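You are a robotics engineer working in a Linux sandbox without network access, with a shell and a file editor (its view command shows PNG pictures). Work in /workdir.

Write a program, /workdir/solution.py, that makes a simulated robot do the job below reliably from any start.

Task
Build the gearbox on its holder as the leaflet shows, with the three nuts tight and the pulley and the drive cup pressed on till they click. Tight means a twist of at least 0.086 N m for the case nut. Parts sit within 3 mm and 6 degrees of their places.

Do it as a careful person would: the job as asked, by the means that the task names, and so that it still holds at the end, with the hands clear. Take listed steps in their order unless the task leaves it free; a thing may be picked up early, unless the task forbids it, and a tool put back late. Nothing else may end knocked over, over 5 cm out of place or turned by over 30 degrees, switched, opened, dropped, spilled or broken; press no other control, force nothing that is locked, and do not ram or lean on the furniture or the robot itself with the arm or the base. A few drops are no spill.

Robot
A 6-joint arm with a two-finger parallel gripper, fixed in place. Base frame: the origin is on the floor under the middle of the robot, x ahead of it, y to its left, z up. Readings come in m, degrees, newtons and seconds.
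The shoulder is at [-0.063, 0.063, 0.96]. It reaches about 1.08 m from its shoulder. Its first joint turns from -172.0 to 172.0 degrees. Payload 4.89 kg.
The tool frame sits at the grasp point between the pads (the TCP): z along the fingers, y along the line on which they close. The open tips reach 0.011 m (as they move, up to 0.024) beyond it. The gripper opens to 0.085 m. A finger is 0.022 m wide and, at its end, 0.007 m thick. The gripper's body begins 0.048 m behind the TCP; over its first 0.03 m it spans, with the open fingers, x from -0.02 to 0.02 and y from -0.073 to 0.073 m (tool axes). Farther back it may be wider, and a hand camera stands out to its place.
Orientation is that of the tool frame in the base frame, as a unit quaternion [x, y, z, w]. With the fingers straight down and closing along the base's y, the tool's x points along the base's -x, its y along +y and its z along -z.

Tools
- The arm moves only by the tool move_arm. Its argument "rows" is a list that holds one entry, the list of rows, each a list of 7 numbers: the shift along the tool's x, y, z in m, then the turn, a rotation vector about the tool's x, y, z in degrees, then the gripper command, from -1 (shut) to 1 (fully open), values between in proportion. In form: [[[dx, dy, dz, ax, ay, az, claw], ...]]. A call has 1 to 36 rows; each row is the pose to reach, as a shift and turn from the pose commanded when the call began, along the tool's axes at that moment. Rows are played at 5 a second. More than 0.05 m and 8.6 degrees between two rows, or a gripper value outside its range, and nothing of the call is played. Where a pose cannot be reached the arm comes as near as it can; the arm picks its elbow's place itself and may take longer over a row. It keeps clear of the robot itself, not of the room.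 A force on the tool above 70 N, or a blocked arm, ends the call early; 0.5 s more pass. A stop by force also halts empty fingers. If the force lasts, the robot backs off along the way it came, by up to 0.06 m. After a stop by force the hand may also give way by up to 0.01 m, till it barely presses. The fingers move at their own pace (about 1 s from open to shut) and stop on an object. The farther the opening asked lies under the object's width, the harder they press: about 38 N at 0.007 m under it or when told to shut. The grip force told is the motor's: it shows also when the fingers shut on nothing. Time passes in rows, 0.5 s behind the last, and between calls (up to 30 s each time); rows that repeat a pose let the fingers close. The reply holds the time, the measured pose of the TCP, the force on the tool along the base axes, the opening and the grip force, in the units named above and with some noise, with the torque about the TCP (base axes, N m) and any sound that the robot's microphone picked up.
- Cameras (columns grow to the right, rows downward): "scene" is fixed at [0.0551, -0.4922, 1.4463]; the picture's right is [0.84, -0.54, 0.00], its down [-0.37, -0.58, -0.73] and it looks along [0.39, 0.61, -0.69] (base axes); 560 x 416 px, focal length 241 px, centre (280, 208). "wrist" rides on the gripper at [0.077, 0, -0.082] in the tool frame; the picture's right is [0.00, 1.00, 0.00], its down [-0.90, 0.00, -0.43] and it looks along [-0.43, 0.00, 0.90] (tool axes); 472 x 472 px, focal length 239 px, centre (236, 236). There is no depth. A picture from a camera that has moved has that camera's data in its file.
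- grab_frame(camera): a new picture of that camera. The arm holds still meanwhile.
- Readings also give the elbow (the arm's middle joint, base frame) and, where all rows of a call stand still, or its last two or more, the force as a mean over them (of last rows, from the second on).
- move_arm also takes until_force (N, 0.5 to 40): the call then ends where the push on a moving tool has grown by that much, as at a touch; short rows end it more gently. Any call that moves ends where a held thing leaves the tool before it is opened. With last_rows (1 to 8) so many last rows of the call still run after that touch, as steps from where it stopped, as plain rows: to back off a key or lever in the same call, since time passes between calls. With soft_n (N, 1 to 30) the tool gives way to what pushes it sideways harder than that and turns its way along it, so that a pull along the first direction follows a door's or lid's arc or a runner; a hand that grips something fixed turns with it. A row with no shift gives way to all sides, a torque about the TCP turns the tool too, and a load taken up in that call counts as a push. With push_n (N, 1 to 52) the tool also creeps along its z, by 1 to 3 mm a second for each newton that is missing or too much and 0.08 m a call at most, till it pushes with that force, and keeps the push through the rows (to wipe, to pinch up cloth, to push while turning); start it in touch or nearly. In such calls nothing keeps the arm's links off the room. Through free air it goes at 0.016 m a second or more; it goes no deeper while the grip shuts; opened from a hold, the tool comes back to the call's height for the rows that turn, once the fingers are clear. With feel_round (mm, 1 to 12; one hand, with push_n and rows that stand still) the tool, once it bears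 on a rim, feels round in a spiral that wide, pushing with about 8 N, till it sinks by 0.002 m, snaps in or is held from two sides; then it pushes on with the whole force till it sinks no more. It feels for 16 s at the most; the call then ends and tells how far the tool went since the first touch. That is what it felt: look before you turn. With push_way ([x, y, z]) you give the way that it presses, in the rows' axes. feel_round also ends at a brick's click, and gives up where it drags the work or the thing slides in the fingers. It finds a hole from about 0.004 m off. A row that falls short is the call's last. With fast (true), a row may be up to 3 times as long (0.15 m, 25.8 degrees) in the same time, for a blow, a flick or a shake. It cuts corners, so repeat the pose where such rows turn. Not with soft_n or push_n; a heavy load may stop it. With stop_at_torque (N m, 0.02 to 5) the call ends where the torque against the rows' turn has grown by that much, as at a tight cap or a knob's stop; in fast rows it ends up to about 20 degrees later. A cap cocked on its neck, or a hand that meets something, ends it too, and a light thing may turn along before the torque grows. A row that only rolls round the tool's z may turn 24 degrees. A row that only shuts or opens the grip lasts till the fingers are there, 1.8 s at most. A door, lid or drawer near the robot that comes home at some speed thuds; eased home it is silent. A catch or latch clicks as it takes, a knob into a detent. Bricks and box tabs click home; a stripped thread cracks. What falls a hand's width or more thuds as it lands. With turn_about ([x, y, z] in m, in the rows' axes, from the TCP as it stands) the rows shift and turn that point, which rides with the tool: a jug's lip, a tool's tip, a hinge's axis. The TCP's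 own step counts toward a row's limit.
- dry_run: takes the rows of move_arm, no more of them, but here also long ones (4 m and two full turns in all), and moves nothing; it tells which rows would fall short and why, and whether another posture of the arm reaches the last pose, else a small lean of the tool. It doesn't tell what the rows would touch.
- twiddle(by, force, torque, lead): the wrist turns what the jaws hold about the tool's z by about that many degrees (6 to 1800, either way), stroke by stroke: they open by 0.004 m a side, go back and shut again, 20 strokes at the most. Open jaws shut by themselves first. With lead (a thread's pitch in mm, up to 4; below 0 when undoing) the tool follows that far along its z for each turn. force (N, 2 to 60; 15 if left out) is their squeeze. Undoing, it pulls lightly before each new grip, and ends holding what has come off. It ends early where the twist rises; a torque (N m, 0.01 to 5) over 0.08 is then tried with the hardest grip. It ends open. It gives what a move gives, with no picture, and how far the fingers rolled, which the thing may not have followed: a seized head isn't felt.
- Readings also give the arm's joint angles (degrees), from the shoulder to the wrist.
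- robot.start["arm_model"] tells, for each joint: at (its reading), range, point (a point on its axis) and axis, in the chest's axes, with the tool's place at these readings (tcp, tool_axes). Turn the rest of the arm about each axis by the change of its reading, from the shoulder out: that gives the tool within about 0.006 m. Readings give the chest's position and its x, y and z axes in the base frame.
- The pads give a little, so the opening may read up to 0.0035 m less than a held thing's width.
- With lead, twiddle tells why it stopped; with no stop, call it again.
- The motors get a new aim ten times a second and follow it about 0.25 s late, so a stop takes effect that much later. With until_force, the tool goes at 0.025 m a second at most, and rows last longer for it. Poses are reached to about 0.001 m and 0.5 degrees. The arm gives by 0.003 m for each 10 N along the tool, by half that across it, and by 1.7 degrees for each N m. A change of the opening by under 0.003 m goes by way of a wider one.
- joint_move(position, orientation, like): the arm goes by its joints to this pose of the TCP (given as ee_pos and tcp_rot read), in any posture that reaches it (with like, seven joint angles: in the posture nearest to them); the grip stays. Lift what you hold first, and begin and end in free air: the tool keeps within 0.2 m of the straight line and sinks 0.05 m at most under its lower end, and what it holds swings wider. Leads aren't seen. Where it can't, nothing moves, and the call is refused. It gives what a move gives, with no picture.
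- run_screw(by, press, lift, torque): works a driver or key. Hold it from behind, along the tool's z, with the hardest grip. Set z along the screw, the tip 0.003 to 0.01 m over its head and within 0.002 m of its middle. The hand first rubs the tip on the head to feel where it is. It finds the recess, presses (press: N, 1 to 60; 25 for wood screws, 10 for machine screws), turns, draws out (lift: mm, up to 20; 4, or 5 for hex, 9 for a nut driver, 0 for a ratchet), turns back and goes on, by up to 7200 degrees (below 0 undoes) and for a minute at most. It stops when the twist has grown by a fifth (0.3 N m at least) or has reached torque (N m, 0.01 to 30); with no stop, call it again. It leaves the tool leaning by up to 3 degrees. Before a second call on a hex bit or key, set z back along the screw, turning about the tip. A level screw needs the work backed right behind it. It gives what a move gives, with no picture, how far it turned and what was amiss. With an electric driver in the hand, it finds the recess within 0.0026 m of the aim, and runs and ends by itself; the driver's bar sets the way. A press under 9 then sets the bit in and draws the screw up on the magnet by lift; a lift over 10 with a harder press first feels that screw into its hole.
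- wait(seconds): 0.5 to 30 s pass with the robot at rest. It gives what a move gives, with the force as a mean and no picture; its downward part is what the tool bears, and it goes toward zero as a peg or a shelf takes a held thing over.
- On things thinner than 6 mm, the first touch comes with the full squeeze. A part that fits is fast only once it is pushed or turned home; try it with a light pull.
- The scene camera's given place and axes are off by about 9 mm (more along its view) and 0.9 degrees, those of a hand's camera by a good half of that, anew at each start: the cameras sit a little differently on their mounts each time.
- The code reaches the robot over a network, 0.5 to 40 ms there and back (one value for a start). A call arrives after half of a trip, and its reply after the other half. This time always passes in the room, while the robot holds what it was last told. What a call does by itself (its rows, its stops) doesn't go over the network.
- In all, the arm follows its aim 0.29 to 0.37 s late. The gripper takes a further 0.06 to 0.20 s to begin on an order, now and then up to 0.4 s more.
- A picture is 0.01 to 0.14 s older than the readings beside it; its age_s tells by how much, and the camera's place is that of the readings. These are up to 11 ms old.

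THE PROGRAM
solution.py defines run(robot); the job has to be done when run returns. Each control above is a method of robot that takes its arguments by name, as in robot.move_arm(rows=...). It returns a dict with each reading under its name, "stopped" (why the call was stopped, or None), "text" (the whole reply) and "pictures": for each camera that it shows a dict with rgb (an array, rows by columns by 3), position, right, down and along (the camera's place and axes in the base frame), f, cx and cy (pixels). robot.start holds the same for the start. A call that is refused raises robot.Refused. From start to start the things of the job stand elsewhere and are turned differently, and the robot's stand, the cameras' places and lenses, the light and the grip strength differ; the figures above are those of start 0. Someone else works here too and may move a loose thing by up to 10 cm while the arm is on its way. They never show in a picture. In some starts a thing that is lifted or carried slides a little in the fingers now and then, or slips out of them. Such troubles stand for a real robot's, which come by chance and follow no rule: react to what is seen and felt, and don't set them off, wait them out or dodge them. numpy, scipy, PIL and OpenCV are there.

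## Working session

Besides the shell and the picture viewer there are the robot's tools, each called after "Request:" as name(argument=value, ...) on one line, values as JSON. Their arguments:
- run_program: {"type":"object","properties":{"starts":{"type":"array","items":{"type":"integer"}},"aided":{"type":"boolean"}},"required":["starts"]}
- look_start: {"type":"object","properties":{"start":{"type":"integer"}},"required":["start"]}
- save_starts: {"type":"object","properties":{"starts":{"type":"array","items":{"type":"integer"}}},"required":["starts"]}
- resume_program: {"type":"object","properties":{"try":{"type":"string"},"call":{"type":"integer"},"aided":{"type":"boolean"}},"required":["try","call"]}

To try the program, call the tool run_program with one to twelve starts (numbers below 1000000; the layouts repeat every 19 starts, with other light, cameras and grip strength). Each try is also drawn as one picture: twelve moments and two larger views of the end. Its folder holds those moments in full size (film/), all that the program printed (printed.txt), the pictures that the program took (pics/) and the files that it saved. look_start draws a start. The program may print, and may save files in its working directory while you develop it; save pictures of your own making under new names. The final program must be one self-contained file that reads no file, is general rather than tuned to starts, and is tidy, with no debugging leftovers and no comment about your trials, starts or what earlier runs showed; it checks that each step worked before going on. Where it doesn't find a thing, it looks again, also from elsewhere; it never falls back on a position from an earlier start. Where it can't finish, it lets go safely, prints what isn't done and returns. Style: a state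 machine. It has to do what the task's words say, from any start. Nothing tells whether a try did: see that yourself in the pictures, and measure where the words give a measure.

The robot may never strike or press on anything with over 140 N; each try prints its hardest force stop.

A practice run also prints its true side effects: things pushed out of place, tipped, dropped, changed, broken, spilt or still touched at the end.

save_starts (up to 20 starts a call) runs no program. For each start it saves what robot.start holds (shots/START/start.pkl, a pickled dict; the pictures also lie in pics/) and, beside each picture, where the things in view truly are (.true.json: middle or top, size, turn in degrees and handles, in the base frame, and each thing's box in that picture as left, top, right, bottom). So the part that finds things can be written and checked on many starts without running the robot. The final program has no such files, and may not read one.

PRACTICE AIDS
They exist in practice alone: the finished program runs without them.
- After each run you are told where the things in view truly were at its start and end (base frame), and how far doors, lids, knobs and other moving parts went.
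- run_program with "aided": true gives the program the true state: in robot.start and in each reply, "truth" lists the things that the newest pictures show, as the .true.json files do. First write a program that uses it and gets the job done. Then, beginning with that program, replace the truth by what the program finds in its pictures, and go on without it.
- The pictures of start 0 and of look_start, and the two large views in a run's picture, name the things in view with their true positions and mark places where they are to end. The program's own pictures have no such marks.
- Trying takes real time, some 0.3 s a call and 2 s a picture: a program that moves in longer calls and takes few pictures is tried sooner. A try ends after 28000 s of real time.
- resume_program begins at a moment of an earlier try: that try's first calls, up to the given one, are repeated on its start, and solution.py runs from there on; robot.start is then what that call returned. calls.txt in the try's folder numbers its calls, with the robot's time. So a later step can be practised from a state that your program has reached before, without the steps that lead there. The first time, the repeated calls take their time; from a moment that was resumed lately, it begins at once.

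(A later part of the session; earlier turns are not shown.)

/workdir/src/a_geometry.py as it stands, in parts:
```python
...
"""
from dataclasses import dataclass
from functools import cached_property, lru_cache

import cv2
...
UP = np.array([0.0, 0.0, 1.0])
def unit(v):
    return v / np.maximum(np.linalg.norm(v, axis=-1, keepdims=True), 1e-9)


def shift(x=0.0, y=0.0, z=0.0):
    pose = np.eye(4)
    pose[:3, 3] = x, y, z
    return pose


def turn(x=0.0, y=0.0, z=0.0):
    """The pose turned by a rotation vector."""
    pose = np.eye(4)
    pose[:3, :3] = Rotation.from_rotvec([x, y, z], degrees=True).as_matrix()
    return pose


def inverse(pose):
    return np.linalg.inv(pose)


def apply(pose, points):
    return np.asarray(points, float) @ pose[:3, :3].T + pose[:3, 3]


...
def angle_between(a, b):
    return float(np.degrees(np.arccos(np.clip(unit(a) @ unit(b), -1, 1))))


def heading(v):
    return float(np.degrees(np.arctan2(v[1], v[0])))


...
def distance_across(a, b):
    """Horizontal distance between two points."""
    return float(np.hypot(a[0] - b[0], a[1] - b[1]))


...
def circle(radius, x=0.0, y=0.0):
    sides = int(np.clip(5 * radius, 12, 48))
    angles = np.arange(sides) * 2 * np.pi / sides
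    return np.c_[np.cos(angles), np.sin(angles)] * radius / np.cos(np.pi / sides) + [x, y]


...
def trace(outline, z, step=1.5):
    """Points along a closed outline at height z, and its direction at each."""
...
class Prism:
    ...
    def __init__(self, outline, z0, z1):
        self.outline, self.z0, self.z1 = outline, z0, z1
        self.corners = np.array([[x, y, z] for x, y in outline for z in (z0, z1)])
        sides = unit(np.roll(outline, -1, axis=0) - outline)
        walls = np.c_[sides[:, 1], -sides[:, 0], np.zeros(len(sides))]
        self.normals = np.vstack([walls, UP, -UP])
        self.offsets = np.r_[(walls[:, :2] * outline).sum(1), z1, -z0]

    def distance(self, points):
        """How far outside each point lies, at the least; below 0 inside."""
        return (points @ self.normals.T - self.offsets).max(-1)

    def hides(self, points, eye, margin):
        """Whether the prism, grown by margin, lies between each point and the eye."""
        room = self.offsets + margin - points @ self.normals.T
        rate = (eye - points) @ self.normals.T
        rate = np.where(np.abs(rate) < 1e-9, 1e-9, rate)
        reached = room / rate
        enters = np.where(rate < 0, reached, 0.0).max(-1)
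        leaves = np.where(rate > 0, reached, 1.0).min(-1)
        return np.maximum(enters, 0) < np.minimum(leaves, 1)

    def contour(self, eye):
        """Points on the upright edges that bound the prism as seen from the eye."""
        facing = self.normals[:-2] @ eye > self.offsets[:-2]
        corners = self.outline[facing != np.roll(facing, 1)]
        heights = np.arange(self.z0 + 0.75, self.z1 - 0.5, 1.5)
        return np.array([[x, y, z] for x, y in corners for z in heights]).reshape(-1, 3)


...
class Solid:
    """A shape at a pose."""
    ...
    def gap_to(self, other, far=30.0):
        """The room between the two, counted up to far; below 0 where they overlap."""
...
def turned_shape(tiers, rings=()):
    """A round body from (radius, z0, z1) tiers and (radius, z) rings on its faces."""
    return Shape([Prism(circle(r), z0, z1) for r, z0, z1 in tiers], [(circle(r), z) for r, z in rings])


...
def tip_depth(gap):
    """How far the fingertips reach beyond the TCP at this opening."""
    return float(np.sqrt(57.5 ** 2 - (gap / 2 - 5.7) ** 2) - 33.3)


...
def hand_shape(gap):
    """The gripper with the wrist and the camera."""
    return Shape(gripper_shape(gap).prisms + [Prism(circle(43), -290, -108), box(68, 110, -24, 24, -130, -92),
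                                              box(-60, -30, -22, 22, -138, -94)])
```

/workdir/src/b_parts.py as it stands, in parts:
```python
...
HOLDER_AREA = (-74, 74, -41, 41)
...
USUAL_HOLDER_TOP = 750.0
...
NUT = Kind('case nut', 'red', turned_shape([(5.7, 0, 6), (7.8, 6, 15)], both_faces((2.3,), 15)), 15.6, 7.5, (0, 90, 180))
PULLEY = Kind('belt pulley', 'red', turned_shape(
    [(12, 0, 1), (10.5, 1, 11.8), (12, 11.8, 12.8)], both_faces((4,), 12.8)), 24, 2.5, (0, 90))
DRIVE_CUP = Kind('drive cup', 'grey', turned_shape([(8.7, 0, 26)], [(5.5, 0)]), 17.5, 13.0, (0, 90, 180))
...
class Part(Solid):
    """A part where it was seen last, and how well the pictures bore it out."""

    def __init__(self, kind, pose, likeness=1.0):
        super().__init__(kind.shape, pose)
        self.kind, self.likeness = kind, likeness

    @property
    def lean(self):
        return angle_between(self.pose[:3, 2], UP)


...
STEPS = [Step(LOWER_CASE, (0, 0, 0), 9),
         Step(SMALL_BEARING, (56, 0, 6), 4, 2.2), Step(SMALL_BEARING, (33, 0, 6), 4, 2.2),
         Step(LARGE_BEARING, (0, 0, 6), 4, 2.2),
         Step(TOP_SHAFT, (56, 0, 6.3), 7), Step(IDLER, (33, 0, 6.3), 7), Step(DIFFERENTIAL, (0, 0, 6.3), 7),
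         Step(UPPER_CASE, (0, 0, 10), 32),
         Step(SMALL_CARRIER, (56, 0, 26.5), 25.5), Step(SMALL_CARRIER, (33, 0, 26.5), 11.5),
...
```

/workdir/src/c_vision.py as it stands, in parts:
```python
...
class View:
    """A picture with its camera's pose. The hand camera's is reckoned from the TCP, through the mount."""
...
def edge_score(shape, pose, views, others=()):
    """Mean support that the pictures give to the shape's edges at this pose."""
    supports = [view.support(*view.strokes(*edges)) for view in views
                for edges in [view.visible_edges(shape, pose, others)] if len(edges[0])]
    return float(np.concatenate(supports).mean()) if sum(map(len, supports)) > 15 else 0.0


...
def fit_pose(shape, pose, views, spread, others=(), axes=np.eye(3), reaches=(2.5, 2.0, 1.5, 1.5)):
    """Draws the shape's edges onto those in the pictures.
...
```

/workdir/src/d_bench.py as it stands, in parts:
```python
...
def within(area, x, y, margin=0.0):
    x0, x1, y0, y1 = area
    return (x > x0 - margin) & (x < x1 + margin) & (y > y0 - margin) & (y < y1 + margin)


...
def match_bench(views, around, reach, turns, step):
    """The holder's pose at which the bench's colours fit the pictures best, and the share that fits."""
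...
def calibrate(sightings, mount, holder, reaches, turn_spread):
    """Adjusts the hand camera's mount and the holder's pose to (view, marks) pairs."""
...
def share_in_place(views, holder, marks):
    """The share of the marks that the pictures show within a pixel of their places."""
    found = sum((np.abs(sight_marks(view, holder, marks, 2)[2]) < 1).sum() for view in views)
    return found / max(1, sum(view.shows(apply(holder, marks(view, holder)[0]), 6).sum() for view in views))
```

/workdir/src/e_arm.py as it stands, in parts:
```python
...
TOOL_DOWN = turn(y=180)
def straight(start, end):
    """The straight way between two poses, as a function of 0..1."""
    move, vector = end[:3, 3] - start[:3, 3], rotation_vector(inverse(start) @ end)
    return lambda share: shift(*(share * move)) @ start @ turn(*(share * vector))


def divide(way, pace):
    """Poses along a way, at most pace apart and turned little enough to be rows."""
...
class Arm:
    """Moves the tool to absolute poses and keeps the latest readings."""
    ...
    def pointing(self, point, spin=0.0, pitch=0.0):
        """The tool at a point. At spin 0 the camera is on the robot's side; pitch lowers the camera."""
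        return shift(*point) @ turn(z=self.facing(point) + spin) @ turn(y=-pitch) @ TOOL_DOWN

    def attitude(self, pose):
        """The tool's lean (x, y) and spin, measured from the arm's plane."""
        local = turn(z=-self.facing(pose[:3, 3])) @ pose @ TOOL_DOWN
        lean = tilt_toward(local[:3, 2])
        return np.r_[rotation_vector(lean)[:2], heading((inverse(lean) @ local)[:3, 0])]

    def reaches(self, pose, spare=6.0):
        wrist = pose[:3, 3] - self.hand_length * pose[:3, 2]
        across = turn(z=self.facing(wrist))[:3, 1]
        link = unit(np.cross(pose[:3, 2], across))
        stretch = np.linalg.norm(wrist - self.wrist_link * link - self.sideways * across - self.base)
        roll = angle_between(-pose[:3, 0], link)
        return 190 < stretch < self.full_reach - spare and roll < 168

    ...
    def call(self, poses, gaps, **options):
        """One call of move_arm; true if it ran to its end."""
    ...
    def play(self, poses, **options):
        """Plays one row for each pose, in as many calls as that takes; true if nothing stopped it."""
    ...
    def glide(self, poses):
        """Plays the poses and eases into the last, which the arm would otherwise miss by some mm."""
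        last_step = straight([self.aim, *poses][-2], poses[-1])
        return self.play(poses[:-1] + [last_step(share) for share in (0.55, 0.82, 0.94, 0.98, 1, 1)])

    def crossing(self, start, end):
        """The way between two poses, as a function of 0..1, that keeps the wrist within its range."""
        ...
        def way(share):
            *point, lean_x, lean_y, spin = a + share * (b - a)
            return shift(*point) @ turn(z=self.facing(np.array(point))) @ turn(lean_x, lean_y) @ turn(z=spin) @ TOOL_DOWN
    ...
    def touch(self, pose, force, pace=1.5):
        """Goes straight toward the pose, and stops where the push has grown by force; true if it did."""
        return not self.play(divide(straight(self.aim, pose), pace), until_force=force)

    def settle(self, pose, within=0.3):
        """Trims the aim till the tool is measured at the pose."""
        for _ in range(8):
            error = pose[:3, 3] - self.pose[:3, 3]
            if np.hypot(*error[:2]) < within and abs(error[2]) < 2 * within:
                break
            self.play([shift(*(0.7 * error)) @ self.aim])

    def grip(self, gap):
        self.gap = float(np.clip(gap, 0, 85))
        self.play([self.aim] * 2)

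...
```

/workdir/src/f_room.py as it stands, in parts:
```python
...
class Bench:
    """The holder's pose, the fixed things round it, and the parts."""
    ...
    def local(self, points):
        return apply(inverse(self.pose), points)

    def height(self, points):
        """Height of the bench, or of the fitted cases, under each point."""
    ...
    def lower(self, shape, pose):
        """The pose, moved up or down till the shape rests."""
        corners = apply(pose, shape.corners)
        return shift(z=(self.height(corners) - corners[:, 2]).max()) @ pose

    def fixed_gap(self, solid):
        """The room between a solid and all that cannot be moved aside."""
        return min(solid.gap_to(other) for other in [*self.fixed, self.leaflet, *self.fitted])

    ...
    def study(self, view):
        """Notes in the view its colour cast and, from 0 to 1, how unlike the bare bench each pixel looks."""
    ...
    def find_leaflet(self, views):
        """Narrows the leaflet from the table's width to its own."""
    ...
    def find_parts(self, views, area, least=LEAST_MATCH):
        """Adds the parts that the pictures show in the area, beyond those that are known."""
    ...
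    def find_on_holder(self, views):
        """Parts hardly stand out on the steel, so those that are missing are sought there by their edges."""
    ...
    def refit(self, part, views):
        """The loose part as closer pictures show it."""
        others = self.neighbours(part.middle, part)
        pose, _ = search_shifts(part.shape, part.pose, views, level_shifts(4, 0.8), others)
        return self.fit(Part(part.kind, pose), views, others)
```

```bash
cd /workdir; python3 - <<'E'
s=open('src/a_geometry.py').read()
s=s.replace('''        self.offsets = np.r_[(walls[:, :2] * outline).sum(1), z1, -z0]
''','''        self.offsets = np.r_[(walls[:, :2] * outline).sum(1), z1, -z0][:, None]
''').replace("return (points @ self.normals.T - self.offsets).max(-1)","return (self.normals @ points.reshape(-1, 3).T - self.offsets).max(0).reshape(points.shape[:-1])")
s=s.replace('''        room = self.offsets + margin - points @ self.normals.T
        rate = (eye - points) @ self.normals.T
        rate = np.where(np.abs(rate) < 1e-9, 1e-9, rate)
        reached = room / rate
        enters = np.where(rate < 0, reached, 0.0).max(-1)
        leaves = np.where(rate > 0, reached, 1.0).min(-1)
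        return np.maximum(enters, 0) < np.minimum(leaves, 1)
''','''        flat = points.reshape(-1, 3)
        rate = self.normals @ (eye - flat).T + 1e-9
        reached = (self.offsets + margin - self.normals @ flat.T) / rate
        enters = np.where(rate < 0, reached, 0.0).max(0)
        leaves = np.where(rate > 0, reached, 1.0).min(0)
        return (enters < leaves).reshape(points.shape[:-1])
''').replace("self.normals[:-2] @ eye > self.offsets[:-2]","self.normals[:-2] @ eye > self.offsets[:-2, 0]")
open('src/a_geometry.py','w').write(s)
E
cat > src/g_hand.py <<'E'

# ---------------------------------------------------------------- the hand

class Trouble(Exception):
    """Something did not go as planned; place is where to look again."""

    def __init__(self, what, place=None):
        super().__init__(what)
        self.place = place


@dataclass(eq=False)
class Grasp:
    """A way to grip a part. At pitch 0 the tool is in line with it."""
    spin: float
    pitch: float
    play: float = 14.0      # how much wider than the part the fingers come down
    blockers: tuple = ()

    def tool(self, part):
        """The tool's pose, with the fingertips' lower corner at the kind's grip height."""
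        kind = part.kind
        frame, grip_z = part.pose, kind.grip_z
        if kind.is_round:
            axis = frame[:3, 2]
            frame = shift(*frame[:3, 3]) @ turn(z=heading(axis) if 5 < part.lean < 175 else 0) @ turn(y=part.lean)
        if part.lean > 150:
            frame, grip_z = frame @ shift(z=kind.shape.high[2]) @ turn(y=180), 2.5
        side = 1 if self.pitch >= 0 else -1
        corner = side * np.interp(abs(self.pitch), (0, 10, 20, 45, 90), (-11, -6, -4, 0, 4))
        return (frame @ shift(kind.grip_x) @ turn(z=self.spin) @ shift(corner, 0, grip_z) @ turn(y=-self.pitch)
                @ TOOL_DOWN @ shift(-11 * side, 0, -tip_depth(kind.width)))


class Hand:
    """Plans and makes the hand's moves among the things on the bench, and takes its pictures."""

    def __init__(self, robot):
        self.robot, self.arm, self.bench = robot, Arm(robot), None
        self.kind, self.held = None, None   # the part in the fingers, and its pose in the tool frame
        picture = robot.start['pictures']['wrist']
        self.mount = shift(*apply(inverse(View(picture, tool=self.arm.pose).nominal), np.multiply(picture['position'], 1000)))
        self.lens = apply(inverse(self.arm.pose), np.multiply(picture['position'], 1000))

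    def solid(self, tool, gap=None):
        return Solid(hand_shape(round(self.arm.gap if gap is None else gap)), tool)

    def solids(self, tool):
        """The hand and what it holds."""
        if self.kind is None:
            return [self.solid(tool)]
        return [self.solid(tool, self.kind.width), Solid(self.kind.shape, tool @ self.held)]

    def is_free(self, tool, room):
        return self.arm.reaches(tool) and all(self.bench.gap(solid) >= room for solid in self.solids(tool))

    def lowest(self, tool):
        return min(apply(solid.pose, solid.shape.corners)[:, 2].min() for solid in self.solids(tool))

    # Moving

    def check_hold(self):
        if self.kind and self.arm.width < max(self.kind.width - 6, 0.35 * self.kind.width):
            name, self.kind = self.kind.name, None
            raise Trouble(f'the {name} slipped out of the fingers', self.arm.pose[:3, 3])

    def move(self, pose, pace=20.0):
        arrived = self.arm.move(pose, pace)
        self.check_hold()
        if not arrived:
            raise Trouble(f"a move was stopped: {self.arm.reading['stopped']}", self.arm.pose[:3, 3])

    def route(self, goal):
        """Up, across and down to the goal, at the least height that clears everything."""
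        start = self.arm.aim
        floor = min(pose[2, 3] - self.lowest(pose) for pose in (start, goal)) + self.bench.top + CARRYING_HEIGHT
        for z in floor + np.arange(0, 240, 12):
            up, over = (shift(z=max(0, z - pose[2, 3])) @ pose for pose in (start, goal))
            across = divide(self.arm.crossing(up, over), 40)
            if all(self.bench.gap(solid) > 5 for pose in [up, *across] for solid in self.solids(pose)):
                rise = divide(straight(start, up), 25) + [up] if up[2, 3] > start[2, 3] + 1 else []
                sink = [over] + divide(straight(over, goal), 25) if over[2, 3] > goal[2, 3] + 1 else []
                return rise + across + sink
        raise Trouble('there is no free way for the hand')

    def travel(self, goal):
        for _ in range(3):
            arrived = self.arm.glide(self.route(goal))
            self.check_hold()
            if arrived:
                return
        raise Trouble(f"a move was stopped: {self.arm.reading['stopped']}", self.arm.pose[:3, 3])

    # Looking

    def look(self):
        picture = self.robot.grab_frame(camera='wrist')['pictures']['wrist']
        return View(picture, self.mount, self.arm.pose, self.arm.width)

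    def look_at(self, target, distance, spin=0.0, pitch=0.0):
        """A picture of the target, from the free pose nearest to the one asked; None if there is none."""
        sight = shift(*-(self.lens + distance * turn(y=-10)[:3, 2]))
        for other_spin in (spin, 0):
            for lean in sorted(range(-40, 50, 5), key=lambda lean: abs(lean - pitch)):
                tool = self.arm.pointing(target, other_spin, lean) @ sight
                if self.lowest(tool) > self.bench.top + CARRYING_HEIGHT + 5 and self.is_free(tool, 18) \
                        and self.arm.reaches(tool, 15):
                    self.travel(tool)
                    return self.look()
        return self.look_at(target, distance + 50, spin, pitch) if distance < 330 else None

    def pictures_of(self, targets, distance, spin=0.0):
        self.arm.gap = 85.0
        return [view for view in (self.look_at(target, distance, spin) for target in targets) if view]

    def look_from_above(self, tool):
        """A picture from over this tool pose, with the camera moved toward its axis where there is room."""
        for x, y in ((-60, 0), (-30, 45), (-30, -45), (-30, 0), (0, 0)):
            pose = tool @ shift(x, y)
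            if self.is_free(pose, 10):
                break
        self.travel(pose)
        return self.bench.study(self.look())

    # Gripping

    def grasps(self, part):
        """The ways to grip the part that the arm can manage, best first."""
        spins = range(0, 360, 15 if part.kind.is_round else 180)
        for pitches in ((0,), (10, -10, 20, -20), (30, -30, -45, 45), (-60, 60)):
            rated = []
            for grasp in (Grasp(spin, pitch) for spin in spins for pitch in pitches):
                cost = self.rate(grasp, part)
                if cost is not None:
                    rated.append((cost, grasp))
            yield from (grasp for _, grasp in sorted(rated, key=lambda pair: pair[0]))

    def rate(self, grasp, part):
        """Sets the grasp's play and blockers and gives its cost; None if it cannot be done."""
        tool = grasp.tool(part)
        lean, slope = angle_between(tool[:3, 2], -UP), abs(tool[2, 1])
        stops = tool, tool @ shift(z=-50), shift(z=CARRYING_HEIGHT + 20) @ tool
        if lean > 62 or slope > (0.5 if part.lean < 60 else 0.15) or not all(map(self.arm.reaches, stops)):
            return None
        for grasp.play in (14.0, 7.0):
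            hands = [self.solid(tool, part.kind.width + play) for play in (grasp.play, 0)]
            room = min(map(self.bench.fixed_gap, hands))
            gaps = {other: hands[0].gap_to(other) for other in self.bench.loose if other is not part}
            grasp.blockers = tuple(other for other, gap in gaps.items() if gap < 2)
            if room > 0.8 and not grasp.blockers:
                break
        if room < 0.8 or hands[0].gap_to(part) < 1:
            return None
        spare = min(self.bench.fixed_gap(self.solid(tool @ shift(z=-12), part.kind.width + grasp.play)), 10, *gaps.values())
        return (abs(grasp.pitch) + 0.3 * lean + 40 * slope + 0.03 * abs(self.arm.attitude(tool)[2])
                - grasp.play - 2 * spare + 100 * len(grasp.blockers))

    def pick(self, part, grasp):
        """From just over the part: goes down, grips it and lifts it off."""
        arm, tool = self.arm, grasp.tool(part)
        depth = (inverse(tool) @ arm.pose)[2, 3]
        self.move(tool @ shift(z=depth), 10)
        arm.settle(tool @ shift(z=depth), 0.5)
        if arm.touch(arm.aim @ shift(z=-depth), 6, 3) and (inverse(tool) @ arm.pose)[2, 3] < -1.5:
            raise Trouble(f'the fingers met something beside the {part.kind.name}', part.middle)
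        arm.settle(tool, 0.5)
        arm.grip(0)
        if not -4 < arm.width - part.kind.width < 2.5:
            raise Trouble(f'the fingers did not close on the {part.kind.name}', part.middle)
        self.bench.loose.remove(part)
        self.kind, self.held = part.kind, squared(inverse(arm.pose) @ part.pose, part.kind)
        self.move(shift(z=12) @ arm.aim, 4)

    def look_at_held(self):
        """Corrects the held part's pose by a picture of it."""
        view, tool = self.look(), self.arm.pose
        spread = [2, 0.3, 0.2, 0.3, 0.3, 0.3 if self.kind.is_round else 3]
        pose = fit_pose(self.kind.shape, tool @ self.held, [view], spread, axes=tool[:3, :3])
        self.held = inverse(tool) @ pose

    def let_go(self):
        """Opens a little and draws back till the fingers are clear of the part."""
        arm = self.arm
        part = Part(self.kind, arm.pose @ self.held)
        self.kind = None
        arm.grip(part.kind.width + 5)
        inside = tip_depth(part.kind.width) - apply(self.held, part.shape.corners)[:, 2].min()
        self.move(arm.aim @ shift(z=-5), 2.5)
        self.move(arm.aim @ shift(z=-inside - 3), 8)
        return part

    def resting_place(self, kind, held, near):
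        """A tool pose that sets such a part down in the open: upright if it can, else on its side."""
        grid = [apply(self.bench.pose, [x, y, 0]) for x in range(-260, 261, 40) for y in (-230, -190, -150, -70, 0, 70, 140)]
        grid.sort(key=lambda point: distance_across(point, near) + 0.5 * distance_across(point, self.bench.pose[:3, 3]))
        for lean in (0, 90):
            if angle_between(turn(y=lean)[:3, :3] @ inverse(held)[:3, 2], -UP) > 62 and lean == 0:
                continue
            for point in grid:
                for pose in self.poses_at(kind, held, point, lean):
                    tool = pose @ inverse(held)
                    hand = self.solid(tool, kind.width + 5)
                    if self.arm.reaches(tool, 25) and self.arm.reaches(shift(z=80) @ tool, 25) and self.bench.gap(hand) > 0.8:
                        return tool
        return None

    def poses_at(self, kind, held, point, lean):
        """The poses in which the part can rest at a point, if that is level and has room round it."""
        yard = Solid(turned_shape([(kind.shape.radius + 22, 2.5, 45)]), shift(*point[:2], self.bench.height(point)))
        level = np.ptp(self.bench.height(point + trace(circle(kind.shape.radius + 4), 0)[0])) == 0
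        if not level or self.bench.gap(yard) <= 0:
            return []
        back = inverse(held)[:3, 2]
        rest = turn(y=lean) @ turn(z=-heading(back) if lean else 0) @ shift(*-kind.shape.middle)
        poses = [self.bench.lower(kind.shape, shift(*point) @ turn(z=h) @ rest) for h in range(0, 360, 30)]
        return sorted(poses, key=lambda pose: abs(self.arm.attitude(pose @ inverse(held))[2]))


def squared(held, kind):
    """The held pose once the pads have centred the part and turned its axis into their plane."""
    axis = held[:3, 2]
    pivot = apply(held, [kind.grip_x, 0, 0]) + axis * ((tip_depth(kind.width) * UP - held[:3, 3]) @ axis)
    swing = unit(np.cross(axis, axis * [1, 0, 1])) * angle_between(axis, axis * [1, 0, 1])
    return shift(pivot[0], 0, pivot[2]) @ turn(*swing) @ shift(*-pivot) @ held
E
cat > src/h_job.py <<'E'

# ---------------------------------------------------------------- the job

MOST_TRIES = 9              # grips for one step
NUT_PITCH_GRIP = 3.3        # how far under the nut's width the fingers close to run it down
SEATED_TORQUE, TIGHT_TORQUE = 0.06, 0.125


class State(Enum):
    FIND_BENCH = auto()
    SURVEY = auto()
    CHOOSE = auto()
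    PICK = auto()
    SET_ASIDE = auto()
    INSERT = auto()
    TIGHTEN = auto()
    PRESS = auto()
    CHECK = auto()
    LOOK_AROUND = auto()
    FINISH = auto()
    END = auto()


class Job:
    """The state machine. Each state is the method of the same name and returns the next state."""

    def __init__(self, robot):
        self.robot, self.hand = robot, Hand(robot)
        self.arm = self.hand.arm
        self.steps = list(STEPS)
        self.tries = self.surveys = 0
        self.part = self.grasp = self.spot = None
        self.aside = False

    @property
    def bench(self):
        return self.hand.bench

    @property
    def step(self):
        return self.steps[0]

    @property
    def seat(self):
        """Where the current step's part belongs."""
        return self.bench.case @ shift(*self.step.place)

    def run(self):
        state = State.FIND_BENCH
        while state is not State.END:
            try:
                state = getattr(self, state.name.lower())()
            except Trouble as trouble:
                state = self.recover(state, trouble)

    def recover(self, state, trouble):
        print(f'{state.name.lower()}: {trouble}')
        self.tries += 1
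        if state is State.FINISH:
            return State.END
        if self.tries > MOST_TRIES or state is State.FIND_BENCH:
            return State.FINISH
        if self.hand.kind:
            return State.SET_ASIDE
        self.spot = trouble.place
        self.arm.grip(max(self.arm.gap, self.arm.width + 6))
        return State.SURVEY if self.spot is None else State.LOOK_AROUND

    # Finding things

    def find_bench(self):
        """Finds the holder, first in the scene picture, and calibrates the hand camera on it."""
        hand = self.hand
        scene = [View(self.robot.start['pictures']['scene'])]
        pose, _ = match_bench(scene, shift(z=USUAL_HOLDER_TOP), 1100, np.arange(0, 360, 4), 20)
        pose, _ = match_bench(scene, pose, 50, np.arange(-4, 4.1), 8)
        for spin in (0, 60, -60):
            hand.bench = Bench(pose)
            pose, _ = match_bench(hand.pictures_of([pose[:3, 3]], 330, spin), pose, 48, np.arange(-4, 4.1), 4)
            hand.bench = Bench(pose)
            views = [hand.look_at(pose[:3, 3], *attitude) for attitude in HOLDER_VIEWS]
            views = [view for view in views if view]
            mount, pose = calibrate([(view, holder_rim) for view in views], hand.mount, pose, (28, 14, 6, 3), 0.02)
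            sightings = [(view, marks) for view in views for marks in (scribed_line, mat_grid)]
            mount, pose = calibrate(sightings, mount, pose, (5, 3, 2, 1.5), 0.5)
            if share_in_place(views, pose, scribed_line) > 0.5 and share_in_place(views, pose, mat_grid) > 0.6:
                hand.mount, hand.bench = mount, Bench(pose)
                return State.SURVEY
        raise Trouble('the holder was not found')

    def survey(self):
        """Looks over the whole bench, each time from other places."""
        if self.surveys == len(SURVEYS):
            return State.FINISH
        rows, spin = SURVEYS[self.surveys]
        self.surveys += 1
        targets = [[x, y, -8] for k, y in enumerate(rows) for x in (-290, -95, 95, 290)[::(-1) ** k]]
        views = self.hand.pictures_of([*apply(self.bench.pose, targets)], 230, spin)
        views += [view for view in (self.hand.look_at(self.bench.pose[:3, 3], 180, side) for side in (-70, 70)) if view]
        self.list_parts(views, WORK_AREA)
        return State.CHOOSE

    def look_around(self):
        """Looks afresh at what lies round a spot."""
        x, y, _ = self.bench.local(self.spot)
        targets = [[x + dx, y + dy, -8] for dx, dy in ((-60, -60), (60, -60), (0, 0), (60, 60), (-60, 60))]
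        views = self.hand.pictures_of(apply(self.bench.pose, targets), 200)
        x0, x1, y0, y1 = WORK_AREA
        self.list_parts(views, (max(x - 140, x0), min(x + 140, x1), max(y - 140, y0), min(y + 140, y1)))
        return State.CHOOSE

    def list_parts(self, views, area):
        bench = self.bench
        bench.loose = [part for part in bench.loose if not within(area, *bench.local(part.middle)[:2], -15)]
        for view in views:
            bench.study(view)
        if area is WORK_AREA:
            bench.find_leaflet(views)
        bench.find_parts(views, area)
        if within(area, 0, 0, 60):
            bench.find_on_holder(views)

    # Moving parts

    def choose(self):
        """Settles what to grip next and how: the step's part, or first a part that is in the way."""
        if not self.steps:
            return State.FINISH
        wanted = sorted((part for part in self.bench.loose if part.kind is self.step.kind), key=lambda p: -p.likeness)
        if not wanted:
            return State.SURVEY
        in_the_way = [part for part in self.blocking_the_seat() if part is not wanted[0]]
        queue = in_the_way + wanted[:1]
        for part in queue:
            blockers = []
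            for grasp in self.hand.grasps(part):
                blockers += grasp.blockers
                self.aside = part is not wanted[0] or grasp.pitch != 0 or part.lean > 150
                held = inverse(grasp.tool(part)) @ part.pose
                if not grasp.blockers and (not self.aside or self.hand.resting_place(part.kind, held, part.middle) is not None):
                    self.part, self.grasp = part, grasp
                    return State.PICK
            queue += [other for other in dict.fromkeys(blockers) if other not in queue]
        raise Trouble(f'there is no way to grip the {self.step.kind.name}', wanted[0].middle)

    def blocking_the_seat(self):
        """The loose parts that the step's part or the hand would meet at its place."""
        step = self.step
        tool = Grasp(step.closing - 90, 0).tool(Part(step.kind, self.seat))
        solids = Solid(step.kind.shape, self.seat), self.hand.solid(tool, step.kind.width + 5)
        return [part for part in self.bench.loose if min(solid.gap_to(part) for solid in solids) < 3
                or within(HOLDER_AREA, *self.bench.local(part.middle)[:2])]

    def pick(self):
        """Takes two close pictures of the part, and grips it if they show it where it was."""
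        hand, bench, part, grasp = self.hand, self.bench, self.part, self.grasp
        self.arm.gap = part.kind.width + grasp.play
        tool = grasp.tool(part)
        depth = 8 + tip_depth(part.kind.width) - apply(inverse(tool) @ part.pose, part.shape.corners)[:, 2].min()
        views = [hand.look_from_above(tool @ shift(z=-max(depth, 55)))]
        self.confirm(views)
        hand.move(grasp.tool(self.part) @ shift(z=-max(depth, 55)))
        hand.move(grasp.tool(self.part) @ shift(z=-depth))
        views.append(bench.study(hand.look()))
        self.confirm(views)
        self.spot = self.part.middle
        hand.pick(self.part, grasp)
        return State.SET_ASIDE if self.aside else State.INSERT

    def confirm(self, views):
        seen = self.bench.refit(self.part, views)
        if seen.likeness < 0.45:
            raise Trouble(f'the {seen.kind.name} is not where it was', self.part.middle)
        self.part.pose = seen.pose

    def set_aside(self):
        """Sets the held part down in the open, from where it can be gripped straight."""
        hand, arm = self.hand, self.arm
        self.tries += 1
        hand.travel(shift(z=max(0, self.bench.top + CARRYING_HEIGHT - hand.lowest(arm.aim))) @ arm.aim)
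        hand.look_at_held()
        tool = hand.resting_place(hand.kind, hand.held, self.spot)
        if tool is None:
            raise Trouble(f'there is no room to set the {hand.kind.name} down')
        hand.travel(shift(z=12) @ tool)
        arm.touch(shift(z=-16) @ arm.aim, 3)
        self.bench.loose.append(hand.let_go())
        return State.LOOK_AROUND

    def tool_at_seat(self):
        """The tool pose that puts the held part in its place."""
        hand, step = self.hand, self.step
        if not step.kind.is_round:
            return self.seat @ inverse(hand.held)
        across = heading(inverse(hand.held)[:3, 1])
        tools = [self.seat @ turn(z=step.closing + half - across) @ inverse(hand.held) for half in (0, 180)]
        return min(tools, key=lambda tool: abs(self.arm.attitude(tool)[2]))

    def insert(self):
        """Lowers the held part into its place, feeling round where it bears on a rim."""
        hand, arm, step = self.hand, self.arm, self.step
        hand.travel(shift(z=step.entry + 12) @ self.tool_at_seat())
        for _ in range(3):
            hand.look_at_held()
            tool = self.tool_at_seat()
            hand.move(shift(z=step.entry + 1.5) @ tool, 6)
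            arm.settle(shift(z=step.entry + 1.5) @ tool)
            arm.touch(shift(z=-step.entry - 5.5) @ arm.aim, 5)
            if arm.pose[2, 3] > tool[2, 3] + step.slack and step.kind not in (PULLEY, DRIVE_CUP):
                arm.play([arm.aim] * 3, push_n=10, feel_round=2.5)
            hand.check_hold()
            if step.kind in (PULLEY, DRIVE_CUP) and arm.pose[2, 3] < tool[2, 3] + 8:
                return State.PRESS
            if arm.pose[2, 3] < tool[2, 3] + step.slack:
                if step.kind is NUT:
                    return State.TIGHTEN
                hand.let_go()
                return State.CHECK
            hand.move(shift(z=tool[2, 3] + step.entry + 12 - arm.pose[2, 3]) @ arm.aim, 4)
        raise Trouble(f'the {step.kind.name} does not go in')

    def press(self):
        """Pushes the held part on till it clicks."""
        for force in (10, 20, 30):
            if 'snap' in self.arm.reading['text']:
                break
            self.arm.touch(shift(z=-12) @ self.arm.aim, force)
        self.hand.let_go()
        return State.CHECK

    def tighten(self):
        """Runs the nut down with light strokes, then twists it tight with firm ones."""
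        arm, sweep, width = self.arm, self.step.sweep, NUT.width
        axis = arm.aim
        self.hand.kind = None

        def turning(start, end, gap, pace, depth=0.0):
            angles = np.linspace(start, end, 1 + max(1, int(np.ceil(abs(end - start) / pace))))[1:]
            return [(axis @ shift(z=depth) @ turn(z=angle), gap) for angle in angles]

        def back(start, gap, depth=0.0):
            """Opens, turns back and closes again."""
            return (turning(start, start, width + 5, 1) + turning(start, -sweep, width + 5, 22)
                    + turning(-sweep, -sweep, width + 5, 1, depth) * (depth > 0) + turning(-sweep, -sweep, gap, 1, depth))

        def angle():
            return heading((inverse(axis) @ arm.aim)[:3, 0])

        light = width - NUT_PITCH_GRIP
        arm.call(*zip(*turning(0, sweep, 0, 22)), stop_at_torque=SEATED_TORQUE)
        for _ in range(20):
            rows = back(angle(), light) + turning(-sweep, sweep, light, 22) + back(sweep, light) + turning(-sweep, sweep, light, 22)
            if not arm.call(*zip(*rows), stop_at_torque=SEATED_TORQUE):
                break
        firm, held_fast = width - 5.5, 0
        for _ in range(12):
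            rows = back(angle(), firm, 2.5)
            arm.call(*zip(*rows, rows[-1]))
            if arm.call(*zip(*turning(-sweep, sweep, firm, 4, 2.5)), stop_at_torque=TIGHT_TORQUE):
                firm, held_fast = firm - 0.5, 0
            else:
                held_fast += 1
            if held_fast == 2:
                break
        arm.grip(width + 5)
        self.hand.move(shift(z=22) @ arm.aim, 8)
        if held_fast < 2:
            raise Trouble('the nut does not get tight', self.seat[:3, 3])
        return State.CHECK

    def check(self):
        """Looks whether the part sits in its place; if it sits near it, it is gripped and fitted again."""
        hand, bench, step = self.hand, self.bench, self.step
        views = [bench.study(hand.look())]
        self.arm.gap = 50.0 if step.kind.is_round else 85.0
        views.append(hand.look_from_above(shift(z=25) @ self.arm.aim))
        pose = self.seat
        for _ in range(2):
            pose = fit_pose(step.kind.shape, pose, views, [2, 2, 2, 3, 3, 3], bench.fitted)
        part = Part(step.kind, pose)
        off = inverse(self.seat) @ pose
        sits = np.hypot(*off[:2, 3]) < 2 and off[2, 3] < 1.8 and part.lean < 4
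        if edge_score(part.shape, pose, views, bench.fitted) < 0.3:
            raise Trouble(f'the {step.kind.name} is not to be seen in its place', part.middle)
        if not sits:
            bench.loose.append(part)
            self.tries += 1
            return State.CHOOSE if self.tries <= MOST_TRIES else State.FINISH
        bench.fitted.append(Part(step.kind, self.seat))
        self.steps.pop(0)
        self.tries = 0
        return State.CHOOSE

    def finish(self):
        """Takes the hand clear of the work and tells what is left."""
        for step in self.steps:
            print(f'Not done: {step}')
        if not self.steps:
            print('The gearbox is built.')
        self.arm.gap = 85.0
        self.hand.travel(self.arm.pointing(apply(self.bench.pose, [0, -120, 200])))
        return State.END


def run(robot):
    Job(robot).run()
E
python3 - <<'E'
s=open('/workdir/src/a_geometry.py').read()
s=s.replace("from dataclasses import dataclass\n","from dataclasses import dataclass\nfrom enum import Enum, auto\n")
open('/workdir/src/a_geometry.py','w').write(s)
s=open('/workdir/src/g_hand.py').read()
s=s.replace("class Trouble(","CARRYING_HEIGHT = 50.0      # of fingertips and held parts over the holder's top\n\n\nclass Trouble(")
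open('/workdir/src/g_hand.py','w').write(s)
s=open('/workdir/src/h_job.py').read()
s=s.replace("SEATED_TORQUE, TIGHT_TORQUE = 0.06, 0.125\n","""SEATED_TORQUE, TIGHT_TORQUE = 0.06, 0.125
# Distance, spin and pitch of the pictures that calibrate the hand camera.
HOLDER_VIEWS = ((170, -70, 0), (190, -145, -25), (180, -70, -30), (170, 0, 20), (170, 70, 0), (190, 145, -25), (190, 70, 20))
# Rows on the bench and spin of the hand, for the first survey and for the later ones.
SURVEYS = (((-230, -85, 60, 205), 0), ((-300, -160, -20, 130, 250), 30), ((-260, -120, 20, 170), -40),
           ((-200, -60, 90, 230), 70))
""")
open('/workdir/src/h_job.py','w').write(s)
E
```

```text
(no output)
```

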